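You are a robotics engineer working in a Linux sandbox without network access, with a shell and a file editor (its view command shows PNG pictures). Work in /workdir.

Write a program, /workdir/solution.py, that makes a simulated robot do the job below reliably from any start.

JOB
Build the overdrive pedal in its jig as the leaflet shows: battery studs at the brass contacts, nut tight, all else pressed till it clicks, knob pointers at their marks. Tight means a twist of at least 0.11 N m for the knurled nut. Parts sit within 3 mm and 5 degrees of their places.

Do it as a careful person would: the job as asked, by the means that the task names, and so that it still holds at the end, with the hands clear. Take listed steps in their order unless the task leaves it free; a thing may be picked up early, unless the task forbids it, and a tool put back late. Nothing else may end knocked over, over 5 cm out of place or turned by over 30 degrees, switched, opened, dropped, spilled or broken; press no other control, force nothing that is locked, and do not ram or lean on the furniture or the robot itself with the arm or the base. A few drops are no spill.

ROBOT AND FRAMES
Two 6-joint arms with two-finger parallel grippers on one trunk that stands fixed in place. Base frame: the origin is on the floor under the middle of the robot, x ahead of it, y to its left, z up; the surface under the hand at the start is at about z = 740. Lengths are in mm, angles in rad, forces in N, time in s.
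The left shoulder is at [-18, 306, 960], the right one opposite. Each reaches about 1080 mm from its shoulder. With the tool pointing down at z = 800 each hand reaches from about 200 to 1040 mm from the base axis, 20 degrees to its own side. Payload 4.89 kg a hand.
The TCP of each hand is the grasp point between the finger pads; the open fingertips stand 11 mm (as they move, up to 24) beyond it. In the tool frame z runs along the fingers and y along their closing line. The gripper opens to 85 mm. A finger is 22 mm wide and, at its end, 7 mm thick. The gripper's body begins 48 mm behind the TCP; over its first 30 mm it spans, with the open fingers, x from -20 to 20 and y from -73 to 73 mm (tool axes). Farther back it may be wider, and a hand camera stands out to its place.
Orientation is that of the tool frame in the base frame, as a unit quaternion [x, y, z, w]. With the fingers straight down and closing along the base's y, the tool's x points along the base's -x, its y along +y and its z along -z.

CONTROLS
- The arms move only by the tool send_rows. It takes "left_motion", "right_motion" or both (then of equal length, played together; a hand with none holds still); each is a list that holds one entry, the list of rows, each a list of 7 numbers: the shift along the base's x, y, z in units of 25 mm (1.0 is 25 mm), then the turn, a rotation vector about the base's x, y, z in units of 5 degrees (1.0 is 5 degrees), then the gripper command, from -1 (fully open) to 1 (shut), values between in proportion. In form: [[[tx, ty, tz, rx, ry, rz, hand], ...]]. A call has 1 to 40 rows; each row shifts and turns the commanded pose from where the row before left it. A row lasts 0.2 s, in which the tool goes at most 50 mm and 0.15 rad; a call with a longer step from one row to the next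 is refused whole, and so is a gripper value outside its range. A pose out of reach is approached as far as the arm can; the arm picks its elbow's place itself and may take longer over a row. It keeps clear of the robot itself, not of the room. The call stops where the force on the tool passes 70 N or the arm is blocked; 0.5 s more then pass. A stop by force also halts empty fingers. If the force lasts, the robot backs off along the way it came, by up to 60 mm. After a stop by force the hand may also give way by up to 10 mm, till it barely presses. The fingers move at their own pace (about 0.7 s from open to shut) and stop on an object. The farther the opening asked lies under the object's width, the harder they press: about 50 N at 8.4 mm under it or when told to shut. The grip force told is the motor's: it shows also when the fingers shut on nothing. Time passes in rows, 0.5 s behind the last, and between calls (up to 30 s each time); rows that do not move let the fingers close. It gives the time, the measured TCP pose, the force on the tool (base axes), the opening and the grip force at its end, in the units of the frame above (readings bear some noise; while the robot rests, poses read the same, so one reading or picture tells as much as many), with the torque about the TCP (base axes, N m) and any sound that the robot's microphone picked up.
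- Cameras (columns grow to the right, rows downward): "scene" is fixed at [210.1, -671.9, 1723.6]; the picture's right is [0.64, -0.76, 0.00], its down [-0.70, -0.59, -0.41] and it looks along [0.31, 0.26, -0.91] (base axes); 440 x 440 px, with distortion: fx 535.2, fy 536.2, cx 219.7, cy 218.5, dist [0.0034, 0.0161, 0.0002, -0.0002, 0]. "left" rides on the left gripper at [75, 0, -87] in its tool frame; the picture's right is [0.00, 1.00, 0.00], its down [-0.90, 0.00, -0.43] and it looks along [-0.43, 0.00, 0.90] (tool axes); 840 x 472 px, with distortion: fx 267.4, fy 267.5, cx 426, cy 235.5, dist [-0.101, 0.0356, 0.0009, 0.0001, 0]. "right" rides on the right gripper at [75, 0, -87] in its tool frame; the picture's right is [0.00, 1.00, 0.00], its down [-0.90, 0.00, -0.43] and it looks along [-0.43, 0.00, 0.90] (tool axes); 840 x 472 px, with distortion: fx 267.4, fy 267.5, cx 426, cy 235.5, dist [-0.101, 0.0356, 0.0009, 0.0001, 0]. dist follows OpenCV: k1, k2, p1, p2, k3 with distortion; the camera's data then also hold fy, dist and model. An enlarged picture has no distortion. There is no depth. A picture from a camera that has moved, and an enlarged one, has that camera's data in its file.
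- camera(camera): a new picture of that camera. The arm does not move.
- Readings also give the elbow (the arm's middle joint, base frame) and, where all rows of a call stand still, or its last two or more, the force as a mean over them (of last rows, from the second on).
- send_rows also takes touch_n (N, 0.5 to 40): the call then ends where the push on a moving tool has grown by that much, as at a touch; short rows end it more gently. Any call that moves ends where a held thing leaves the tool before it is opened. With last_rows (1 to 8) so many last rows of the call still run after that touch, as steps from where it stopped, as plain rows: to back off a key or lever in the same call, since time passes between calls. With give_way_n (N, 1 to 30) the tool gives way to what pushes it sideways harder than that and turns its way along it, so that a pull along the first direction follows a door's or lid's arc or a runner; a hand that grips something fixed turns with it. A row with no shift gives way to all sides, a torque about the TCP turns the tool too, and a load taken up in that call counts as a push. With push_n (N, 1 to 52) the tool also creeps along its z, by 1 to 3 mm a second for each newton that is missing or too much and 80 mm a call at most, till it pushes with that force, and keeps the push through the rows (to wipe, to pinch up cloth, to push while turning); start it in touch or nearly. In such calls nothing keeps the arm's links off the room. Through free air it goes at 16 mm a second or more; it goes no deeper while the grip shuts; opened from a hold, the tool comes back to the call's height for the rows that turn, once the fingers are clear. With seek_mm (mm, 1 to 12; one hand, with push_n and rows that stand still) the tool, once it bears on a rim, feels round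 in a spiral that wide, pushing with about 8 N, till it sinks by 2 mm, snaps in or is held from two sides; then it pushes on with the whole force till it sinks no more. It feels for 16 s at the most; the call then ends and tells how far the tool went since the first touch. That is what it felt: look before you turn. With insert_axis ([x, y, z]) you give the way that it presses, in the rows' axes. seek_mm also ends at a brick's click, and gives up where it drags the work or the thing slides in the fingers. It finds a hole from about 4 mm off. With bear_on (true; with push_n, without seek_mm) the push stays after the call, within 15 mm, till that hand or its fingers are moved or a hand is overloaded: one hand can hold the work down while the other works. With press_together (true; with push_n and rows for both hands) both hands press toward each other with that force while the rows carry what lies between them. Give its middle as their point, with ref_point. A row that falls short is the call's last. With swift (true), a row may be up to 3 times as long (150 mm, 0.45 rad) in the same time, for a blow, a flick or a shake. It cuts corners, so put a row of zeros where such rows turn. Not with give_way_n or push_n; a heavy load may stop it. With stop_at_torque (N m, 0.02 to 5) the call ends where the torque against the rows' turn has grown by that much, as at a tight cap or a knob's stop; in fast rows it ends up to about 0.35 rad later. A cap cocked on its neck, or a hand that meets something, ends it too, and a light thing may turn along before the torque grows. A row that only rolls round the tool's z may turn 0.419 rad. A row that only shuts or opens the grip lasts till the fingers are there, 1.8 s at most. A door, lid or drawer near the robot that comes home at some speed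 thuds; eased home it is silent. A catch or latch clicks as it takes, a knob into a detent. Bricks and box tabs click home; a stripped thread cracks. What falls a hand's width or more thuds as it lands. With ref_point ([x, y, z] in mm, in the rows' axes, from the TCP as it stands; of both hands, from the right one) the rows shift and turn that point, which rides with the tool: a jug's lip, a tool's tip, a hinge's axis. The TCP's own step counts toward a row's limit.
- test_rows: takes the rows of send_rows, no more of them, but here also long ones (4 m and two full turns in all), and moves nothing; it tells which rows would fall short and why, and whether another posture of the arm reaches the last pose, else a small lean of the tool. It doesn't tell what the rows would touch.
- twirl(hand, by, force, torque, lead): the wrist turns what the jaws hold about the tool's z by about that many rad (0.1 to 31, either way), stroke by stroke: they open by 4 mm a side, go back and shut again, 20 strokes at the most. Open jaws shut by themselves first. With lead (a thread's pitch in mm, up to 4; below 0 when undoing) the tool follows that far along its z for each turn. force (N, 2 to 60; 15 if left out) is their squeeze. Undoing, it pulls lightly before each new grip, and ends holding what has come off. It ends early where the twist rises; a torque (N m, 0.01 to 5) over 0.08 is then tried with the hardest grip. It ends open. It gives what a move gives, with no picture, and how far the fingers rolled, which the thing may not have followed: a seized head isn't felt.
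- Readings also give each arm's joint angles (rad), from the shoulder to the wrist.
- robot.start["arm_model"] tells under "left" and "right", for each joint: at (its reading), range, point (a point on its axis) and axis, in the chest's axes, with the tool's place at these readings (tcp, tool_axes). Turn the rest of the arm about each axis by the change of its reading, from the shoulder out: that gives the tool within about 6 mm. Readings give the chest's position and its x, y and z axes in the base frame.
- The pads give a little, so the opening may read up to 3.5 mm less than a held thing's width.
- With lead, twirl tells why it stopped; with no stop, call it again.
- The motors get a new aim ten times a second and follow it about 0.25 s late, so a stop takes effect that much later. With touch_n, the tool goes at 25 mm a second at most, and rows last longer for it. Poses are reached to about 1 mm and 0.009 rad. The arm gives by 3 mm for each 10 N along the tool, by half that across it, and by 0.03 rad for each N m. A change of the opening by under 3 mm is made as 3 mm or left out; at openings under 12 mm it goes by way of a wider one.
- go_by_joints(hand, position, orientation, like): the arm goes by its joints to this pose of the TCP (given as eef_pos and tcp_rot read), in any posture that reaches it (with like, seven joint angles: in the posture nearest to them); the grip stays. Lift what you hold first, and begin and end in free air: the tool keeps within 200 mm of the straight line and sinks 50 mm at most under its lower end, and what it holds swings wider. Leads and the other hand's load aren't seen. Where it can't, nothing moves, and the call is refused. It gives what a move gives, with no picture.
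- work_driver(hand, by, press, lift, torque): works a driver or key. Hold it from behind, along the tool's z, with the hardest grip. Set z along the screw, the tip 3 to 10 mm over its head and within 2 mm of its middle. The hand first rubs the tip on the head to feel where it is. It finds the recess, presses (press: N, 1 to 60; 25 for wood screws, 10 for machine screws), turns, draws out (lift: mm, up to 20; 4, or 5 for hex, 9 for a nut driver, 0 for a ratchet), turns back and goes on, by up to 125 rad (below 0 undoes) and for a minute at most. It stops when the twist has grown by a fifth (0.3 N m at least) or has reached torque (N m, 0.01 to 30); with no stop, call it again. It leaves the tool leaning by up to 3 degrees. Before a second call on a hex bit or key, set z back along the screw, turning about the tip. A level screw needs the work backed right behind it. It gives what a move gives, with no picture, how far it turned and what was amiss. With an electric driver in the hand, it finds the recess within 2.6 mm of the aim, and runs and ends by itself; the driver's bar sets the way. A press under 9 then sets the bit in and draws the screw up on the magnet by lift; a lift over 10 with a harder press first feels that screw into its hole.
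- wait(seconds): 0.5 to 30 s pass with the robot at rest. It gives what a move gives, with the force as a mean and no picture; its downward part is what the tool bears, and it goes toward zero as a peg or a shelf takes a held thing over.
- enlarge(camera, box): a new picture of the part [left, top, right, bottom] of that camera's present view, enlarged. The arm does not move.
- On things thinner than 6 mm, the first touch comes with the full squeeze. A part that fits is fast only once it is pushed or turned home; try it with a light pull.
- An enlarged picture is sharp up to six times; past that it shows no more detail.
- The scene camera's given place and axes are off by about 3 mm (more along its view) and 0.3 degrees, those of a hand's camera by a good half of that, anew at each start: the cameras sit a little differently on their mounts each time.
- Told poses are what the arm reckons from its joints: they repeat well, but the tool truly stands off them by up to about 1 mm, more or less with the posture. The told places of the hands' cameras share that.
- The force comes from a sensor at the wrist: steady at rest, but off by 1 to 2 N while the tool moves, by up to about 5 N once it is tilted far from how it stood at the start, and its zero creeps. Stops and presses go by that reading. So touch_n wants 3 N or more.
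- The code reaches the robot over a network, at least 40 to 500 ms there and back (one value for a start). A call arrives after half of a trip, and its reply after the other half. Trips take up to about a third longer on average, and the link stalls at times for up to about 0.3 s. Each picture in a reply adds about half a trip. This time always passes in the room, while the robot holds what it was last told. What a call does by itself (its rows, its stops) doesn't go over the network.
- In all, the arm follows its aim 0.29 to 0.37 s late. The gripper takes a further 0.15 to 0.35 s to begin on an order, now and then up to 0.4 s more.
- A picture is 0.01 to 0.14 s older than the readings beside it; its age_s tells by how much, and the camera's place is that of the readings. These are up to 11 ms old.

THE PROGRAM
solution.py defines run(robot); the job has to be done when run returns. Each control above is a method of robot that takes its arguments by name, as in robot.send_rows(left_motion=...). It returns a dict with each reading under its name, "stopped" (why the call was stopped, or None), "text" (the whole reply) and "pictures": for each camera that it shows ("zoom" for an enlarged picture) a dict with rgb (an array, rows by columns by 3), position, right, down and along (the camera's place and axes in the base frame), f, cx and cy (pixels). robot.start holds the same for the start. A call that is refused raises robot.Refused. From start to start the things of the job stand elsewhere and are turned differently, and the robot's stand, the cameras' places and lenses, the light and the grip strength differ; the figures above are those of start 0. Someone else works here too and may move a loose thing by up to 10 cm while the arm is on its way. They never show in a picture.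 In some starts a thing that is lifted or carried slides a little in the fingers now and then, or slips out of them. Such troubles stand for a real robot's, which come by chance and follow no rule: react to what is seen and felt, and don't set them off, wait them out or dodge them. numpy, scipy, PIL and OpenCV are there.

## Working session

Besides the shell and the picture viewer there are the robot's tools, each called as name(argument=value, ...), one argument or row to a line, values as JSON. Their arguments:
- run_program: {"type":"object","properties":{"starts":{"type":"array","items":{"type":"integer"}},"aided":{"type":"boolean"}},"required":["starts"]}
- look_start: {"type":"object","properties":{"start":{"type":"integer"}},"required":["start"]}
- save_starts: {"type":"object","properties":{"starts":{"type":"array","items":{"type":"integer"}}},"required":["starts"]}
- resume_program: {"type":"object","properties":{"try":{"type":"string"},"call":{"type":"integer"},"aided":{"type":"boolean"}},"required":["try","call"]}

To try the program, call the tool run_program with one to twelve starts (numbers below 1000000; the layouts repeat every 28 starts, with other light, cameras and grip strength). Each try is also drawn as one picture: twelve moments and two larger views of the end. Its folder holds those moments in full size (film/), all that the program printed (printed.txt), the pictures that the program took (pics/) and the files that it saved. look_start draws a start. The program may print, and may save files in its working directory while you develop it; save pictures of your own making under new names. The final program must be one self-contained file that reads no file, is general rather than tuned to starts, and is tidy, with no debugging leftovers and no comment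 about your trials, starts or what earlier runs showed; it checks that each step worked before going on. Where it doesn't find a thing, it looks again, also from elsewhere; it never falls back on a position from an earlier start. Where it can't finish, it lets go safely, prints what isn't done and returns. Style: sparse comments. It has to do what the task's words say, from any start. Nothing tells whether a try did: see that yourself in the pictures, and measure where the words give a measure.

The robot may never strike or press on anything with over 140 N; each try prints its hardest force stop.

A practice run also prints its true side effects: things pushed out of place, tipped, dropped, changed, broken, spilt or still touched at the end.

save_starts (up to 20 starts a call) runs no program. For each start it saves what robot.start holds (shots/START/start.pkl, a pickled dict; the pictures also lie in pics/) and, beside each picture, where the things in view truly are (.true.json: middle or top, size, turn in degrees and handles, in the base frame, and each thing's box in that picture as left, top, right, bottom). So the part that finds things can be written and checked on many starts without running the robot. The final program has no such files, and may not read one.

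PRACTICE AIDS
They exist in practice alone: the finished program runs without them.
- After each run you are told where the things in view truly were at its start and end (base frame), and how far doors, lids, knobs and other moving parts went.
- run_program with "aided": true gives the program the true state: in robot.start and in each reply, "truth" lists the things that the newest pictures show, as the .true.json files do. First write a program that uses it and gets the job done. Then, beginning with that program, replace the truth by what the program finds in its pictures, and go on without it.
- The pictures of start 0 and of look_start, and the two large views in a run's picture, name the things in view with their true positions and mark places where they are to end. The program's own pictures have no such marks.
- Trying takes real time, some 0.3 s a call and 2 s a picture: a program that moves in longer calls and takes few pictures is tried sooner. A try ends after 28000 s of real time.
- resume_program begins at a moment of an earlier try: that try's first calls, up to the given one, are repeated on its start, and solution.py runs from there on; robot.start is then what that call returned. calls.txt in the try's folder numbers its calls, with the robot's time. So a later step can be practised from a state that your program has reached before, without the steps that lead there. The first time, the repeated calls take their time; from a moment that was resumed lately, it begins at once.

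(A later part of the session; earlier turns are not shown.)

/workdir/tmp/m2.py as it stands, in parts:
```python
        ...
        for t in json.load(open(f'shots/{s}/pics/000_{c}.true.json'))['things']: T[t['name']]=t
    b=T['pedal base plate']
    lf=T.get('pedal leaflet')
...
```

View /workdir/tmp/sc12.png

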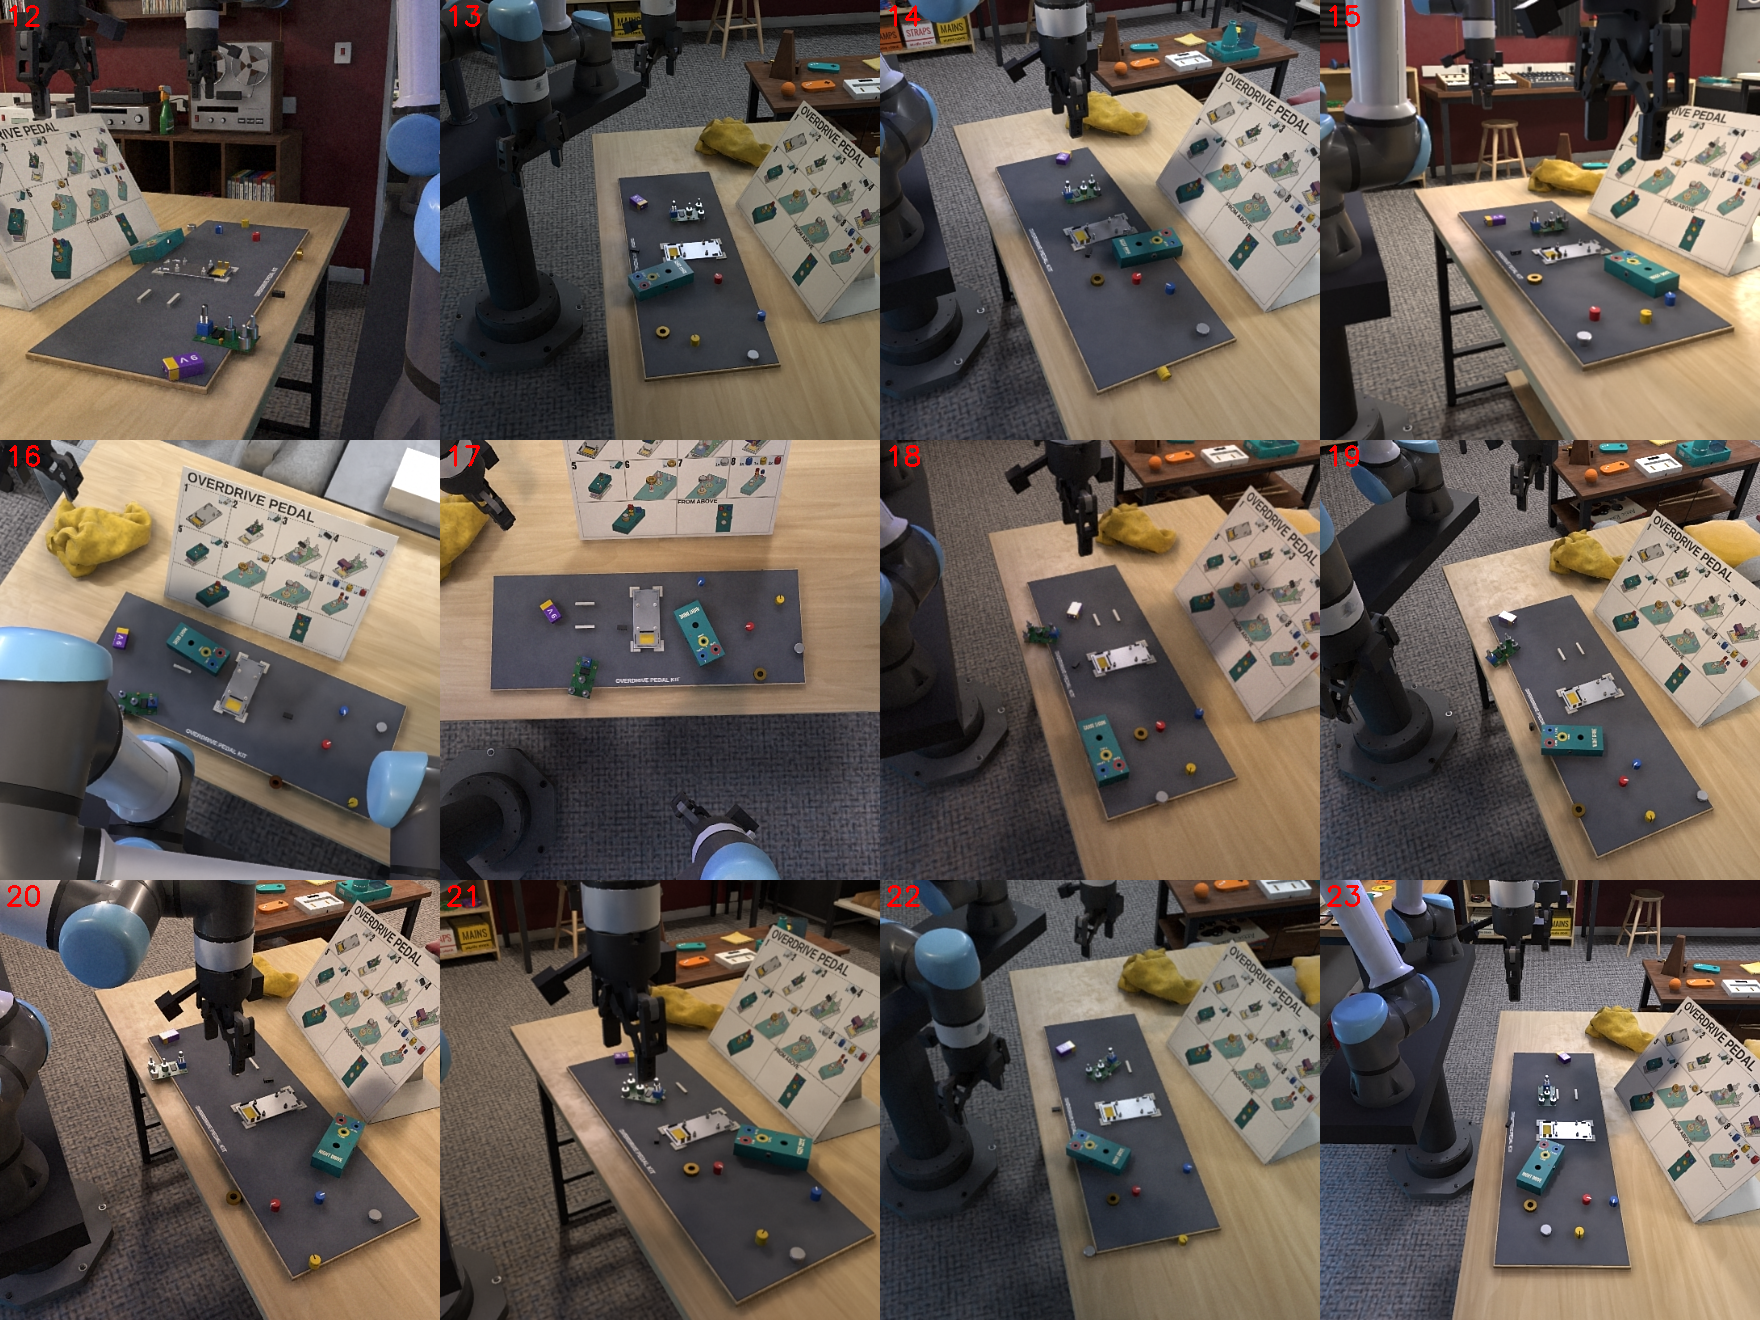

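```bash
cd /workdir; sed -i "s/b=T\['pedal base plate'\]/b=T.get('pedal base plate',T['pedal kit board'])/" tmp/m2.py; python3 tmp/m2.py | tail -28; grep -A14 "== 15 " tmp/all.txt; grep "kit board" tmp/all.txt | sort | uniq -c
```

```text
== 1 plate [466.0, -471.0, 760.0] -90.0 L [469.7, -65.4, 1095.7] R [425.1, -452.5, 989.2] leaf ([288, 0], 10.0)
      []
== 2 plate [566.0, -421.0, 760.0] -90.0 L [465.2, -91.7, 1052.1] R [532.3, -554.1, 1022.9] leaf ([283, 44], 18.0)
     circuit board[-23, 133] z[751.0, 807.0] tilt9; pedal cover[-155, -46] z[740.0, 785.0] tilt12 []
== 3 plate [516.0, -421.0, 760.0] -90.0 L [558.6, -51.6, 1064.3] R [537.8, -558.1, 1021.6] leaf ([275, -127], -13.0)
     circuit board[-154, 202] z[740.0, 801.0] tilt13; foot switch cap[-40, -344] z[740.0, 752.0] tilt0 []
== 4 plate [769.0, -39.0, 760.0] -45.0 L [617.7, 142.5, 1011.8] R [676.5, -348.2, 1016.0] leaf ([273, 21], 6.0)
     circuit board[48, 150] z[751.0, 806.0] tilt7; amplifier chip[-184, -62] z[740.0, 749.0] tilt90; blue knob[141, -185] z[740.0, 756.0] tilt180 []
== 5 plate [516.0, -471.0, 760.0] -90.0 L [560.5, -3.8, 1070.6] R [377.4, -507.0, 1082.2] leaf None
     block battery[-63, 334] z[740.0, 775.0] tilt21; knurled nut[-148, -191] z[738.0, 766.0] tilt44 []
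== 6 plate [516.0, -421.0, 760.0] -90.0 L [470.8, -56.9, 1005.8] R [343.3, -511.1, 1009.9] leaf None
     amplifier chip[-151, 91] z[740.0, 749.0] tilt0; foot switch cap[3, -339] z[739.0, 762.0] tilt30 []
== 7 plate [466.0, -521.0, 760.0] -90.0 L [466.3, -84.5, 1071.7] R [391.5, -455.1, 1072.4] leaf ([287, -13], 8.0)
      []
== 8 plate [516.0, -521.0, 760.0] -90.0 L [559.8, -27.7, 1038.1] R [450.7, -464.5, 1072.4] leaf ([275, 27], 14.0)
     circuit board[-41, 128] z[751.0, 803.0] tilt7; foot switch cap[-53, -358] z[740.0, 752.0] tilt180 []
== 9 plate [516.0, -521.0, 760.0] -90.0 L [560.3, -15.1, 1036.2] R [316.2, -788.0, 1019.1] leaf None
     circuit board[-147, 234] z[740.0, 804.0] tilt14; knurled nut[-170, -229] z[740.0, 749.0] tilt180; foot switch cap[62, -343] z[740.0, 752.0] tilt0 []
== 10 plate [769.0, -39.0, 760.0] -45.0 L [587.0, 106.3, 1052.4] R [610.7, -358.1, 1085.1] leaf ([247, -4], 0.0)
     circuit board[71, 139] z[750.0, 802.0] tilt6 []
== 11 plate [769.0, 103.0, 760.0] -45.0 L [680.7, 382.8, 1043.4] R [530.8, -179.4, 1083.2] leaf ([284, -57], 7.0)
     circuit board[-151, 216] z[740.0, 803.0] tilt13; foot switch cap[-169, -268] z[740.0, 752.0] tilt180 []
== 12 plate [466.0, -21.0, 760.0] -90.0 L [570.0, 183.4, 1050.0] R [607.7, -437.2, 1037.4] leaf ([270, -3], -4.0)
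     amplifier chip[-158, 33] z[740.0, 749.0] tilt90; pedal cover[114, -85] z[740.0, 784.0] tilt17; knurled nut[-157, -154] z[737.0, 767.0] tilt90; foot switch cap[119, -274] z[740.0, 752.0] tilt0 []
== 13 plate [769.0, -39.0, 760.0] -45.0 L [546.0, 127.3, 1051.9] R [602.9, -303.0, 1034.4] leaf None
     circuit board[8, 130] z[758.0, 801.0] tilt0 []
== 14 plate [466.0, -521.0, 760.0] -90.0 L [600.2, -72.2, 993.0] R [412.8, -497.1, 1008.7] leaf ([285, -90], -1.0)
     circuit board[9, 130] z[758.0, 801.0] tilt0; yellow knob[-37, -340] z[738.0, 758.0] tilt90 []
== 15 [472.8, -38.2, 993.1] [-0.001, 1.0, 0.0, 0.0] [350.3, -898.4, 1064.2] [0.0, 1.0, 0.0, 0.0] [  112.2 -1288.6  1146.3] [-0.0, 0.2, 960.0]
    block battery [428.0, -258.0, 759.0] [46.0, 26.0, 17.0] 179.0 0 [751.0, 768.0]
    circuit board [525.0, -341.0, 779.0] [46.0, 81.0, 43.0] -90.0 0 [758.0, 801.0]
    amplifier chip [414.0, -434.0, 755.0] [20.0, 9.0, 9.0] 0.0 0 [751.0, 760.0]
    pedal cover [574.0, -621.0, 765.0] [56.0, 126.0, 28.0] 11.0 0 [751.0, 779.0]
    knurled nut [403.0, -558.0, 755.0] [25.0, 25.0, 9.0] 173.0 0 [751.0, 760.0]
    foot switch cap [396.0, -755.0, 757.0] [21.0, 21.0, 12.0] -67.0 0 [751.0, 763.0]
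    red knob [440.0, -705.0, 759.0] [16.0, 16.0, 16.0] 1.0 0 [751.0, 767.0]
    yellow knob [506.0, -741.0, 759.0] [16.0, 16.0, 16.0] -130.0 0 [751.0, 767.0]
    blue knob [571.0, -711.0, 759.0] [16.0, 16.0, 16.0] -26.0 0 [751.0, 767.0]
    yellow kids t-shirt [712.0, -23.0, 767.0] None None None None
== 16 [560.3, -9.0, 1076.6] [0.0, 1.0, 0.0, 0.0] [310.2, -782.0, 1024.9] [-0.001, 1.0, -0.001, 0.0] [ 132.4 -520.7 1818.9] [0.0, 0.1, 959.9]
    block battery [459.0, -142.0, 759.0] [46.0, 26.0, 17.0] 13.0 0 [751.0, 768.0]
    circuit board [346.0, -239.0, 772.0] [46.0, 81.0, 43.0] 23.0 0 [751.0, 794.0]
    amplifier chip [447.0, -532.0, 755.0] [20.0, 9.0, 9.0] 94.0 0 [751.0, 760.0]
      1     pedal kit board [446.0, -21.0, 749.0] [660.0, 250.0, 18.0] -90.0 0 [740.0, 758.0]
      1     pedal kit board [446.0, -471.0, 749.0] [660.0, 250.0, 18.0] -90.0 0 [740.0, 758.0]
      2     pedal kit board [446.0, -521.0, 749.0] [660.0, 250.0, 18.0] -90.0 0 [740.0, 758.0]
      3     pedal kit board [496.0, -421.0, 749.0] [660.0, 250.0, 18.0] -90.0 0 [740.0, 758.0]
      2     pedal kit board [496.0, -471.0, 749.0] [660.0, 250.0, 18.0] -90.0 0 [740.0, 758.0]
      3     pedal kit board [496.0, -521.0, 749.0] [660.0, 250.0, 18.0] -90.0 0 [740.0, 758.0]
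      3     pedal kit board [546.0, -421.0, 749.0] [660.0, 250.0, 18.0] -90.0 0 [740.0, 758.0]
      1     pedal kit board [596.0, -421.0, 749.0] [660.0, 250.0, 18.0] -90.0 0 [740.0, 758.0]
      6     pedal kit board [754.0, -53.0, 749.0] [660.0, 250.0, 18.0] -45.0 0 [740.0, 758.0]
      1     pedal kit board [754.0, 18.0, 749.0] [660.0, 250.0, 18.0] -45.0 0 [740.0, 758.0]
      1     pedal kit board [754.0, 88.0, 749.0] [660.0, 250.0, 18.0] -45.0 0 [740.0, 758.0]Traceback (most recent call last):
  File "/workdir/tmp/m2.py", line 7, in <module>
    b=T.get('pedal base plate',T['pedal kit board'])
                               ~^^^^^^^^^^^^^^^^^^^
KeyError: 'pedal kit board'
```

```bash
cd /workdir; sed -i "s/b=T.get('pedal base plate',T\['pedal kit board'\])/b=T.get('pedal base plate') or T.get('pedal kit board') or dict(centre=[516,-471,0],yaw=-90)/" tmp/m2.py; python3 tmp/m2.py | tail -26
```

```text
== 15 plate [516, -471, 0] -90 L [472.8, -38.2, 993.1] R [350.3, -898.4, 1064.2] leaf None
     circuit board[9, 130] z[758.0, 801.0] tilt0 []
== 16 plate [516, -471, 0] -90 L [560.3, -9.0, 1076.6] R [310.2, -782.0, 1024.9] leaf None
     knurled nut[-201, -88] z[738.0, 763.0] tilt32 []
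== 17 plate [769.0, -39.0, 760.0] -45.0 L [688.0, 232.3, 1017.1] R [570.0, -372.0, 1014.1] leaf ([278, -67], 0.0)
      []
== 18 plate [516.0, -471.0, 760.0] -90.0 L [468.0, -73.7, 1061.0] R [425.7, -477.2, 1094.2] leaf None
     circuit board[-152, 127] z[740.0, 801.0] tilt12 []
== 19 plate [516, -471, 0] -90 L [534.5, 169.3, 1082.7] R [533.3, -392.5, 1075.7] leaf None
     circuit board[10, 462] z[740.0, 802.0] tilt13; amplifier chip[166, 300] z[740.0, 760.0] tilt90 []
== 20 plate [566.0, -421.0, 760.0] -90.0 L [560.6, -5.6, 1011.5] R [432.6, -485.3, 995.0] leaf None
     knurled nut[-159, -159] z[740.0, 749.0] tilt0 []
== 21 plate [616.0, -421.0, 760.0] -90.0 L [559.2, -35.3, 1061.3] R [409.0, -574.1, 1044.2] leaf None
     circuit board[-46, 146] z[751.0, 803.0] tilt6 []
== 22 plate [769.0, 32.0, 760.0] -45.0 L [578.6, 202.2, 1029.3] R [675.8, -308.1, 1047.6] leaf ([292, 22], 13.0)
     circuit board[-30, 135] z[751.0, 805.0] tilt7; amplifier chip[-158, 42] z[740.0, 749.0] tilt0; foot switch cap[-156, -322] z[740.0, 752.0] tilt0; yellow knob[23, -338] z[740.0, 756.0] tilt0 []
== 23 plate [516.0, -521.0, 760.0] -90.0 L [465.2, -92.8, 1050.3] R [403.6, -445.8, 1092.6] leaf None
      []
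== 24 plate [566.0, -421.0, 760.0] -90.0 L [554.1, -83.2, 1007.6] R [384.7, -528.1, 1055.8] leaf None
     circuit board[34, 130] z[758.0, 801.0] tilt0; foot switch cap[-155, -328] z[738.0, 762.0] tilt28 []
== 25 plate [769.0, -39.0, 760.0] -45.0 L [658.8, 160.9, 1042.5] R [640.3, -315.0, 1043.5] leaf ([293, -44], 10.0)
     circuit board[64, 134] z[751.0, 802.0] tilt7 []
== 26 plate [769.0, -39.0, 760.0] -45.0 L [573.3, 161.1, 1057.8] R [616.0, -336.3, 1070.0] leaf ([262, 13], 9.0)
     circuit board[-157, 228] z[740.0, 800.0] tilt12; foot switch cap[-72, -337] z[738.0, 764.0] tilt40; blue knob[112, -213] z[740.0, 756.0] tilt0 []
== 27 plate [516, -471, 0] -90 L [554.7, -81.7, 1012.9] R [316.2, -788.7, 1077.5] leaf ([252, 83], 6.0)
     circuit board[-149, 222] z[740.0, 803.0] tilt13; foot switch cap[119, -299] z[740.0, 752.0] tilt0; yellow knob[24, -341] z[740.0, 756.0] tilt0; blue knob[126, -179] z[738.0, 758.0] tilt90 []
```

```bash
cd /workdir; cat > solution.py <<'E'
import numpy as np, cv2, pickle
from scipy.spatial.transform import Rotation as Rot

def run(robot):
    st=dict(robot.start)
    def pose(h): return np.array(st[h+'_eef_pos']), Rot.from_quat(st[h+'_tcp_rot'])
    def go(h,p,R,g=-1,**k):
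        p0,R0=pose(h)
        d=np.array(p)-p0; w=(R*R0.inv()).as_rotvec()
        n=int(max(1,np.ceil(np.linalg.norm(d)/40),np.ceil(np.linalg.norm(w)/0.13)))
        row=list(d/n/25)+list(np.degrees(w)/n/5)+[g]
        r=robot.send_rows(**{h+'_motion':[[row]*n]},**k)
        st.update(r); print(r['text']); print(r.keys(), r['pictures'].keys()); return r
    def down(yaw): return Rot.from_euler('z',yaw,degrees=True)*Rot.from_quat([0,1,0,0])
    go('right',[600,-471,960],Rot.from_euler('y',-35,degrees=True)*down(0))
    r=robot.camera(camera='right')
    for box in ([210,60,420,240],[400,60,610,240],[210,200,420,380],[400,200,610,380],[150,0,700,400]):
        r=robot.enlarge(camera='right',box=box)
        print(r['text']); print({k:(v.shape if k=='rgb' else v) for k,v in r['pictures']['zoom'].items()})
    go('right',[466,-471,860],down(0))
    r=robot.camera(camera='right')
    r=robot.enlarge(camera='right',box=[320,80,530,330])
    print({k:(v.shape if k=='rgb' else v) for k,v in r['pictures']['zoom'].items()})
    print(r.get('truth'))
E
```

```text
(no output)
```

run_program(
  starts=[1],
  aided=true,
)

```text
start 1: the program ran to its end; ended at 4 s after 10 calls; force stops 0; side effects: none; picture: runs/003_start1/film.png
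truly, at the start (base frame, mm): block battery middle [407.0, -189.0, 759.0], turned 147.0 degrees; circuit board middle [343.0, -176.0, 772.0], turned -178.0 degrees; amplifier chip middle [539.0, -538.0, 755.0], turned 167.0 degrees; pedal cover middle [347.0, -365.0, 765.0], turned 12.0 degrees; knurled nut middle [340.0, -676.0, 755.0], turned -156.0 degrees; foot switch cap middle [337.0, -797.0, 757.0], turned -113.0 degrees; red knob middle [438.0, -649.0, 759.0], turned 89.0 degrees; yellow knob middle [475.0, -723.0, 759.0], turned 177.0 degrees; blue knob middle [552.0, -688.0, 759.0], turned -91.0 degrees; pedal base plate middle [466.0, -471.0, 760.0], turned -90.0 degrees; pedal kit board middle [446.0, -471.0, 749.0], turned -90.0 degrees; pedal leaflet middle [754.0, -471.0, 873.0], turned -80.0 degrees; yellow kids t-shirt middle [662.0, -23.0, 767.0], its own corners (two of the hem, then the upper outer ends) [[593.0, -7.0, 741.0], [728.0, 87.0, 747.0], [738.0, -49.0, 742.0], [660.0, -36.0, 741.0]], the middle of its top edge [724.0, -51.0, 746.0], 20% lying open
truly, at the end (base frame, mm): block battery middle [407.0, -189.0, 759.0], turned 147.0 degrees; circuit board middle [343.0, -176.0, 772.0], turned -178.0 degrees; amplifier chip middle [539.0, -538.0, 755.0], turned 167.0 degrees; pedal cover middle [347.0, -365.0, 765.0], turned 12.0 degrees; knurled nut middle [340.0, -676.0, 755.0], turned -156.0 degrees; foot switch cap middle [337.0, -797.0, 757.0], turned -113.0 degrees; red knob middle [438.0, -649.0, 759.0], turned 89.0 degrees; yellow knob middle [475.0, -723.0, 759.0], turned 177.0 degrees; blue knob middle [552.0, -688.0, 759.0], turned -91.0 degrees; pedal base plate middle [466.0, -471.0, 760.0], turned -90.0 degrees;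 pedal kit board middle [446.0, -471.0, 749.0], turned -90.0 degrees; pedal leaflet middle [754.0, -471.0, 873.0], turned -80.0 degrees; yellow kids t-shirt middle [662.0, -23.0, 767.0], its own corners (two of the hem, then the upper outer ends) [[593.0, -7.0, 741.0], [728.0, 87.0, 747.0], [738.0, -49.0, 742.0], [660.0, -36.0, 741.0]], the middle of its top edge [724.0, -51.0, 746.0], 20% lying open
r_force', 'right_joint angles', 'right_elbow', "right joints allow a turn about the tool's z of", 'chest position', 'chest axes', 'truth', 'pictures']) dict_keys([])
{'position': array([ 390.8, -472.6,  947.6]), 'right': array([-1.e-03,  1.e+00,  9.e-04]), 'down': array([9.012e-01, 5.000e-04, 4.333e-01]), 'along': array([ 0.4333,  0.0012, -0.9012]), 'f': 488.0, 'cx': 421.8, 'cy': 297.4, 'age_s': 0.044, 'rgb': (475, 840, 3)}
[{'name': 'block battery', 'centre': [407.0, -189.0, 759.0], 'size': [46.0, 26.0, 17.0], 'yaw': 147.0, 'tilt': 0, 'foot_top_z': [751.0, 768.0]}, {'name': 'circuit board', 'centre': [343.0, -176.0, 772.0], 'size': [46.0, 81.0, 43.0], 'yaw': -178.0, 'tilt': 0, 'foot_top_z': [751.0, 794.0]}, {'name': 'amplifier chip', 'centre': [539.0, -538.0, 755.0], 'size': [20.0, 9.0, 9.0], 'yaw': 167.0, 'tilt': 0, 'foot_top_z': [751.0, 760.0]}, {'name': 'pedal cover', 'centre': [347.0, -365.0, 765.0], 'size': [56.0, 126.0, 28.0], 'yaw': 12.0, 'tilt': 0, 'foot_top_z': [751.0, 779.0]}, {'name': 'knurled nut', 'centre': [340.0, -676.0, 755.0], 'size': [25.0, 25.0, 9.0], 'yaw': -156.0, 'tilt': 0, 'foot_top_z': [751.0, 760.0]}, {'name': 'foot switch cap', 'centre': [337.0, -797.0, 757.0], 'size': [21.0, 21.0, 12.0], 'yaw': -113.0, 'tilt': 0, 'foot_top_z': [751.0, 763.0]}, {'name': 'red knob', 'centre': [438.0, -649.0, 759.0], 'size': [16.0, 16.0, 16.0], 'yaw': 89.0, 'tilt': 0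, 'foot_top_z': [751.0, 767.0]}, {'name': 'yellow knob', 'centre': [475.0, -723.0, 759.0], 'size': [16.0, 16.0, 16.0], 'yaw': 177.0, 'tilt': 0, 'foot_top_z': [751.0, 767.0]}, {'name': 'blue knob', 'centre': [552.0, -688.0, 759.0], 'size': [16.0, 16.0, 16.0], 'yaw': -91.0, 'tilt': 0, 'foot_top_z': [751.0, 767.0]}, {'name': 'pedal base plate', 'centre': [466.0, -471.0, 760.0], 'size': [56.0, 126.0, 18.0], 'yaw': -90.0, 'tilt': 0, 'foot_top_z': [751.0, 769.0]}, {'name': 'pedal kit board', 'centre': [446.0, -471.0, 749.0], 'size': [660.0, 250.0, 18.0], 'yaw': -90.0, 'tilt': 0, 'foot_top_z': [740.0, 758.0]}, {'name': 'pedal leaflet', 'centre': [754.0, -471.0, 873.0], 'size': [420.0, 193.0, 265.0], 'yaw': -80.0, 'tilt': 0, 'foot_top_z': [740.0, 1005.0]}, {'name': 'yellow kids t-shirt', 'centre': [662.0, -23.0, 767.0], 'corners': [[553.0, -20.0, 743.0], [730.0, -130.0, 784.0], [796.0, -44.0, 746.0], [628.0, 103.0, 745.0]], 'top_z': 827.0, 'own_corners': [[593.0, -7.0, 741.0], [728.0, 87.0, 747.0], [738.0, -49.0, 742.0], [660.0, -36.0, 741.0]], 'lies_open': 0.2, 'neck': [724.0, -51.0, 746.0]}]
```

```bash
cd /workdir; ls -R runs; cut -c1-700 runs/003_start1/printed.txt | head -70; cat runs/003_start1/calls.txt
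```

```text
runs:
003_start1

runs/003_start1:
calls.txt
film
film.png
pics
printed.txt
solution.py

runs/003_start1/film:
00_0s.png
01_0s.png
02_0s.png
03_0s.png
04_0s.png
05_0s.png
06_4s.png
07_4s.png
08_4s.png
09_4s.png
10_4s.png
11_4s.png

runs/003_start1/pics:
000_left.json
000_left.png
000_right.json
000_right.png
000_scene.json
000_scene.png
002_right.json
002_right.png
003_zoom.json
003_zoom.png
004_zoom.json
004_zoom.png
005_zoom.json
005_zoom.png
006_zoom.json
006_zoom.png
007_zoom.json
007_zoom.png
009_right.json
009_right.png
010_zoom.json
010_zoom.png
t: 1.8
left_eef_pos: [469.8, -65.6, 1095.6]
left_tcp_rot: [-0.001, 1.0, 0.0, 0.0]
left_wrist_force: [0.3, 0.9, 0.3]
left_moment: [-0.14, 0.02, 0.02]
left_grip_width: 85.2
left_finger_force: 0.0
left_joint angles: [0.658, 0.311, 0.0, 1.328, 1.639, 1.571, 0.658]
left_elbow: [159.1, 334.9, 1365.0]
right_eef_pos: [599.4, -470.6, 960.3]
right_tcp_rot: [-0.001, 0.954, 0.001, 0.299]
right_wrist_force: [-0.7, -1.0, 0.8]
right_moment: [0.12, -0.09, 0.08]
right_grip_width: 85.2
right_finger_force: 0.1
right_joint angles: [-0.464, 0.047, 0.0, 2.311, 2.913, 1.311, -0.391]
right_elbow: [80.9, -422.9, 1385.0]
right joints allow a turn about the tool's z of: [3.316, -2.618]
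chest position: [0.2, -0.1, 960.0]
chest axes: [[1.0, 0.0001, -0.0001], [-0.0001, 1.0, 0.0001], [0.0001, -0.0001, 1.0]]
dict_keys(['stopped', 'text', 't', 'left_eef_pos', 'left_tcp_rot', 'left_wrist_force', 'left_moment', 'left_grip_width', 'left_finger_force', 'left_joint angles', 'left_elbow', 'right_eef_pos', 'right_tcp_rot', 'right_wrist_force', 'right_moment', 'right_grip_width', 'right_finger_force', 'right_joint angles', 'right_elbow', "right joints allow a turn about the tool's z of", 'chest position', 'chest axes', 'truth', 'pictures']) dict_keys([])
2.45 times; it has an f, cx and cy of its own
{'position': array([ 487.9, -470.6,  989.6]), 'right': array([-2.3e-03,  1.0e+00,  6.0e-04]), 'down': array([4.952e-01, 5.000e-04, 8.687e-01]), 'along': array([ 0.8687,  0.0023, -0.4952]), 'f': 654.4, 'cx': 712.2, 'cy': 463.2, 'age_s': 0.033, 'rgb': (475, 840, 3)}
2.46 times; it has an f, cx and cy of its own
{'position': array([ 488. , -470.8,  989.5]), 'right': array([-2.1e-03,  1.0e+00,  8.0e-04]), 'down': array([4.950e-01, 3.000e-04, 8.688e-01]), 'along': array([ 0.8688,  0.0022, -0.495 ]), 'f': 657.1, 'cx': 210.7, 'cy': 463.1, 'age_s': 0.033, 'rgb': (475, 840, 3)}
2.47 times; it has an f, cx and cy of its own
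{'position': array([ 487.9, -470.8,  989.6]), 'right': array([-2.1e-03,  1.0e+00,  8.0e-04]), 'down': array([4.949e-01, 3.000e-04, 8.689e-01]), 'along': array([ 0.8689,  0.0022, -0.4949]), 'f': 659.9, 'cx': 712.9, 'cy': 93.2, 'age_s': 0.047, 'rgb': (475, 840, 3)}
2.49 times; it has an f, cx and cy of its own
{'position': array([ 487.9, -470.7,  989.6]), 'right': array([-2.1e-03,  1.0e+00,  7.0e-04]), 'down': array([4.948e-01, 3.000e-04, 8.690e-01]), 'along': array([ 0.869 ,  0.0022, -0.4948]), 'f': 665.6, 'cx': 209.8, 'cy': 92.7, 'age_s': 0.014, 'rgb': (475, 840, 3)}
1.11 times; it has an f, cx and cy of its own
{'position': array([ 488. , -470.8,  989.5]), 'right': array([-2.e-03,  1.e+00,  8.e-04]), 'down': array([4.948e-01, 2.000e-04, 8.690e-01]), 'along': array([ 0.869 ,  0.0022, -0.4948]), 'f': 296.7, 'cx': 421.3, 'cy': 278.9, 'age_s': 0.015, 'rgb': (475, 840, 3)}
t: 4.1
left_eef_pos: [469.5, -65.4, 1095.8]
left_tcp_rot: [-0.001, 1.0, 0.0, 0.0]
left_wrist_force: [0.3, 0.9, 0.4]
left_moment: [-0.13, 0.04, 0.02]
left_grip_width: 85.2
left_finger_force: 0.0
left_joint angles: [0.658, 0.311, 0.0, 1.328, 1.639, 1.571, 0.658]
left_elbow: [159.1, 334.9, 1365.0]
right_eef_pos: [465.9, -471.9, 859.7]
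right_tcp_rot: [-0.001, 1.0, 0.001, 0.003]
right_wrist_force: [0.1, -0.9, 0.7]
right_moment: [0.14, -0.01, 0.02]
right_grip_width: 85.2
right_finger_force: 0.1
right_joint angles: [-0.464, 0.033, 0.0, 2.344, 2.382, 1.567, -0.464]
right_elbow: [75.9, -420.0, 1385.1]
right joints allow a turn about the tool's z of: [3.491, -2.443]
chest position: [-0.0, -0.0, 960.0]
chest axes: [[1.0, 0.0, 0.0001], [0.0, 1.0, 0.0], [-0.0001, 0.0, 1.0]]
dict_keys(['stopped', 'text', 't', 'left_eef_pos', 'left_tcp_rot', 'left_wrist_force', 'left_moment', 'left_grip_width', 'left_finger_force', 'left_joint angles', 'left_elbow', 'right_eef_pos', 'right_tcp_rot', 'right_wrist_force', 'right_moment', 'right_grip_width', 'right_finger_force', 'right_joint angles', 'right_elbow', "right joints allow a turn about the tool's z of", 'chest position', 'chest axes', 'truth', 'pictures']) dict_keys([])
{'position': array([ 390.8, -472.6,  947.6]), 'right': array([-1.e-03,  1.e+00,  9.e-04]), 'down': array([9.012e-01, 5.000e-04, 4.333e-01]), 'along': array([ 0.4333,  0.0012, -0.9012]), 'f': 488.0, 'cx': 421.8, 'cy': 297.4, 'age_s': 0.044, 'rgb': (475, 840, 3)}
[{'name': 'block battery', 'centre': [407.0, -189.0, 759.0], 'size': [46.0, 26.0, 17.0], 'yaw': 147.0, 'tilt': 0, 'foot_top_z': [751.0, 768.0]}, {'name': 'circuit board', 'centre': [343.0, -176.0, 772.0], 'size': [46.0, 81.0, 43.0], 'yaw': -178.0, 'tilt': 0, 'foot_top_z': [751.0, 794.0]}, {'name': 'amplifier chip', 'centre': [539.0, -538.0, 755.0], 'size': [20.0, 9.0, 9.0], 'yaw': 167.0, 'tilt': 0, 'foot_top_z': [751.0, 760.0]}, {'name': 'pedal cover', 'centre': [347.0, -365.0, 765.0], 'size': [56.0, 126.0, 28.0], 'yaw': 12.0, 'tilt': 0, 'foot_top_z': [751.0, 779.0]}, {'name': 'knurled nut', 'centre': [340.0, -676.0, 755.0], 'size': [25.0, 25.0, 9.0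], 'yaw': -156.0, 'tilt': 0, 'foot_top_z': 
1 1.8 s send_rows
2 1.9 s camera
3 2.0 s enlarge
4 2.1 s enlarge
5 2.2 s enlarge
6 2.3 s enlarge
7 2.4 s enlarge
8 4.1 s send_rows
9 4.2 s camera
10 4.3 s enlarge
```

View /workdir/runs/003_start1/pics/007_zoom.png

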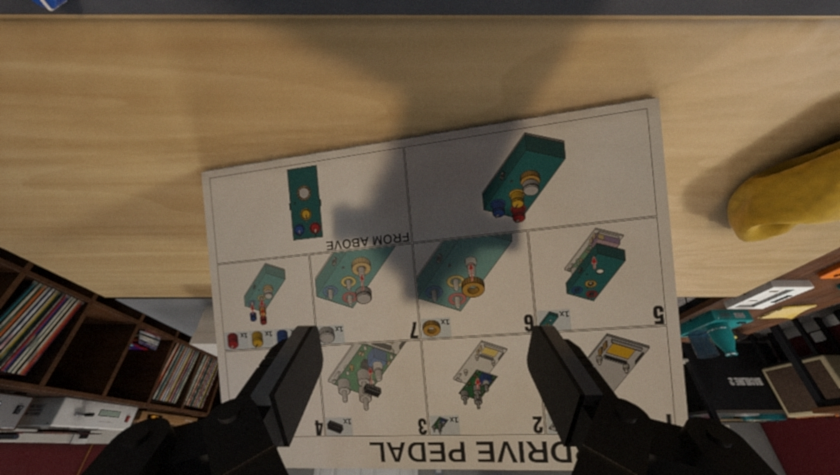

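View /workdir/runs/003_start1/pics/010_zoom.png

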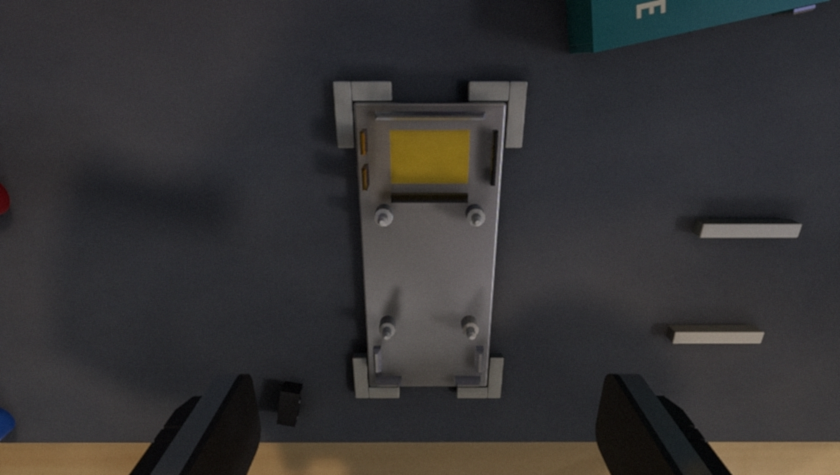

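```bash
cd /workdir; cat > lib0.py <<'E'
import numpy as np, cv2, pickle
from scipy.spatial.transform import Rotation as Rot
def down(yaw): return Rot.from_euler('z',yaw,degrees=True)*Rot.from_quat([0,1,0,0])
class B:
    def __init__(s,robot): s.r=robot; s.st=dict(robot.start)
    def pose(s,h): return np.array(s.st[h+'_eef_pos']), Rot.from_quat(s.st[h+'_tcp_rot'])
    def go(s,h,p,R,g=-1,step=40,**k):
        p0,R0=s.pose(h)
        d=np.array(p)-p0; w=(R*R0.inv()).as_rotvec()
        n=int(max(1,np.ceil(np.linalg.norm(d)/step),np.ceil(np.linalg.norm(w)/0.13)))
        row=list(d/n/25)+list(np.degrees(w)/n/5)+[g]
        r=s.r.send_rows(**{h+'_motion':[[row]*n]},**k)
        s.st.update(r); print('go',np.round(p,1),'->',r[h+'_eef_pos'],r['stopped'],r[h+'_wrist_force']); return r
    def zoom_at(s,h,P,half):
        c=s.r.camera(camera=h)['pictures'][h]
        d=np.array(P)-c['position']; x=d@c['right']/(d@c['along']); y=d@c['down']/(d@c['along'])
        r2=x*x+y*y; k=1+c['dist'][0]*r2+c['dist'][1]*r2*r2
        u=c['cx']+c['f']*x*k; v=c['cy']+c['f']*y*k; w=c['f']*half/(d@c['along'])
        return s.r.enlarge(camera=h,box=[int(u-w),int(v-w),int(u+w),int(v+w)])['pictures']['zoom']
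E
cat > solution.py <<'E'
import sys; sys.path.insert(0,'/workdir')
from lib0 import *
def run(robot):
    b=B(robot)
    b.go('right',[560,-471,1040],Rot.from_euler('y',-15,degrees=True)*down(0))
    b.go('right',[590,-471,1060],Rot.from_euler('y',-35,degrees=True)*down(0))
    r=robot.camera(camera='right')
    for y in (30,105,180,255):
        for x in (230,360,490):
            r=robot.enlarge(camera='right',box=[x,y,x+145,y+82])
E
```

```text
(no output)
```

run_program(
  starts=[1],
)

```text
start 1: the program ran to its end; ended at 4 s after 15 calls; force stops 0; side effects: none; picture: runs/004_start1/film.png
truly, at the start (base frame, mm): block battery middle [407.0, -189.0, 759.0], turned 147.0 degrees; circuit board middle [343.0, -176.0, 772.0], turned -178.0 degrees; amplifier chip middle [539.0, -538.0, 755.0], turned 167.0 degrees; pedal cover middle [347.0, -365.0, 765.0], turned 12.0 degrees; knurled nut middle [340.0, -676.0, 755.0], turned -156.0 degrees; foot switch cap middle [337.0, -797.0, 757.0], turned -113.0 degrees; red knob middle [438.0, -649.0, 759.0], turned 89.0 degrees; yellow knob middle [475.0, -723.0, 759.0], turned 177.0 degrees; blue knob middle [552.0, -688.0, 759.0], turned -91.0 degrees; pedal base plate middle [466.0, -471.0, 760.0], turned -90.0 degrees; pedal kit board middle [446.0, -471.0, 749.0], turned -90.0 degrees; pedal leaflet middle [754.0, -471.0, 873.0], turned -80.0 degrees; yellow kids t-shirt middle [662.0, -23.0, 767.0], its own corners (two of the hem, then the upper outer ends) [[593.0, -7.0, 741.0], [728.0, 87.0, 747.0], [738.0, -49.0, 742.0], [660.0, -36.0, 741.0]], the middle of its top edge [724.0, -51.0, 746.0], 20% lying open
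truly, at the end (base frame, mm): block battery middle [407.0, -189.0, 759.0], turned 147.0 degrees; circuit board middle [343.0, -176.0, 772.0], turned -178.0 degrees; amplifier chip middle [539.0, -538.0, 755.0], turned 167.0 degrees; pedal cover middle [347.0, -365.0, 765.0], turned 12.0 degrees; knurled nut middle [340.0, -676.0, 755.0], turned -156.0 degrees; foot switch cap middle [337.0, -797.0, 757.0], turned -113.0 degrees; red knob middle [438.0, -649.0, 759.0], turned 89.0 degrees; yellow knob middle [475.0, -723.0, 759.0], turned 177.0 degrees; blue knob middle [552.0, -688.0, 759.0], turned -91.0 degrees; pedal leaflet middle [754.0, -471.0, 873.0], turned -80.0 degrees; pedal base plate middle [466.0, -471.0, 760.0], turned -90.0 degrees; pedal kit board middle [446.0, -471.0, 749.0], turned -90.0 degrees; yellow kids t-shirt middle [662.0, -23.0, 767.0], its own corners (two of the hem, then the upper outer ends) [[593.0, -7.0, 741.0], [728.0, 87.0, 747.0], [738.0, -49.0, 742.0], [660.0, -36.0, 741.0]], the middle of its top edge [724.0, -51.0, 746.0], 20% lying open
go [ 560 -471 1040] -> [560.2, -471.4, 1040.7] None [-1.4, -0.1, 0.4]
go [ 590 -471 1060] -> [589.7, -471.3, 1059.1] None [-0.5, -1.0, -0.5]
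```

```bash
cd /workdir; cat > mont.py <<'E'
import sys,cv2,numpy as np
# mont.py out cols scale [r] files...
out,cols,sc=sys.argv[1],int(sys.argv[2]),float(sys.argv[3]); fs=sys.argv[4:]
rot=fs[0]=='r'
if rot: fs=fs[1:]
ims=[]
for f in fs:
    im=cv2.imread(f)
    if rot: im=cv2.rotate(im,cv2.ROTATE_180)
    im=cv2.resize(im,None,fx=sc,fy=sc,interpolation=cv2.INTER_AREA if sc<1 else cv2.INTER_CUBIC)
    cv2.putText(im,f.split('/')[-1][:-4],(3,14),0,0.5,(0,255,255),1)
    ims.append(im)
H=max(i.shape[0] for i in ims);W=max(i.shape[1] for i in ims)
ims=[cv2.copyMakeBorder(i,0,H-i.shape[0]+2,0,W-i.shape[1]+2,0) for i in ims]
while len(ims)%cols: ims.append(np.zeros_like(ims[0]))
cv2.imwrite(out,np.vstack([np.hstack(ims[i:i+cols]) for i in range(0,len(ims),cols)]))
E
python3 mont.py tmp/a.png 3 0.75 r $(ls -r runs/004_start1/pics/*zoom.png)
```

```text
(no output)
```

View /workdir/tmp/a.png

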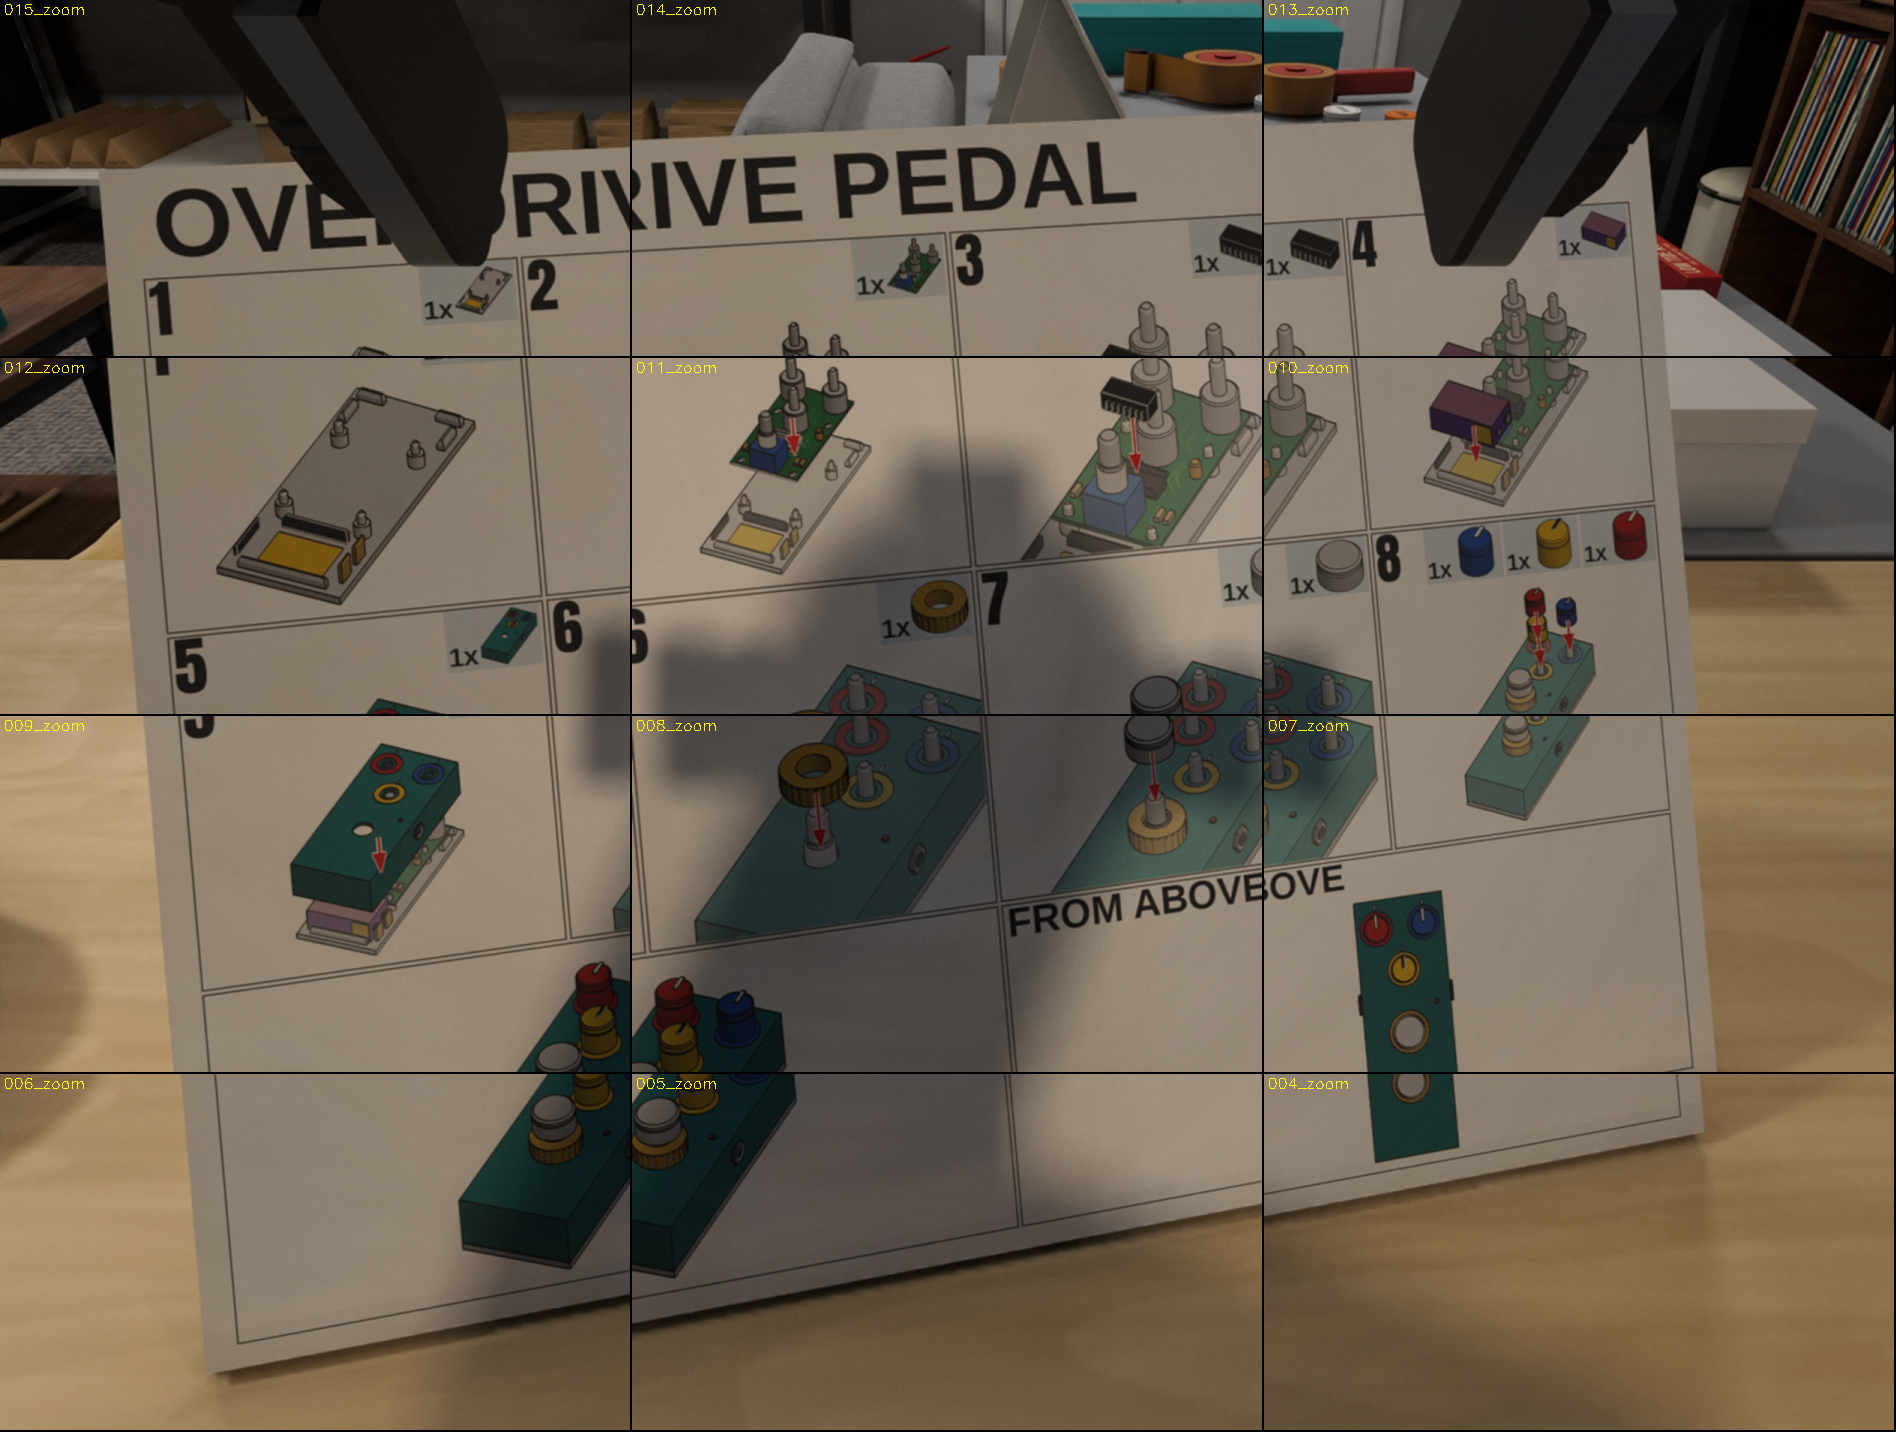

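```bash
cd /workdir; cat >> lib0.py <<'E'
def view_pose(P,yaw,dist,elev):
    """tool pose so the camera looks at P from dist; elev = camera's angle from the vertical (deg, + = looks outward); P 8 deg above centre"""
    R=Rot.from_euler('z',yaw,degrees=True)*Rot.from_euler('y',25.5-8-elev,degrees=True)*down(0)
    a=Rot.from_euler('z',yaw,degrees=True).apply([np.sin(np.radians(elev)),0,-np.cos(np.radians(elev))])
    c=np.array(P)-a*dist
    return c-R.apply([75,0,-87]),R
E
cat > solution.py <<'E'
import sys; sys.path.insert(0,'/workdir')
from lib0 import *
def run(robot):
    b=B(robot)
    T={t['name']:t for t in robot.start['truth']}
    p,R=b.pose('left'); b.go('left',[450,250,1050],R)
    for n,half in [('pedal base plate',70),('circuit board',50),('pedal cover',70),('amplifier chip',18),('block battery',32),('knurled nut',20),('foot switch cap',20),('red knob',16)]:
        P=np.array(T[n]['centre'])
        for yaw,el in ((0,0),(0,45),(90,45),(-90,45)):
            p,R=view_pose(P,yaw,200 if el==0 else 230,el)
            b.go('right',p,R)
            b.zoom_at('right',P,half)
E
```

```text
(no output)
```

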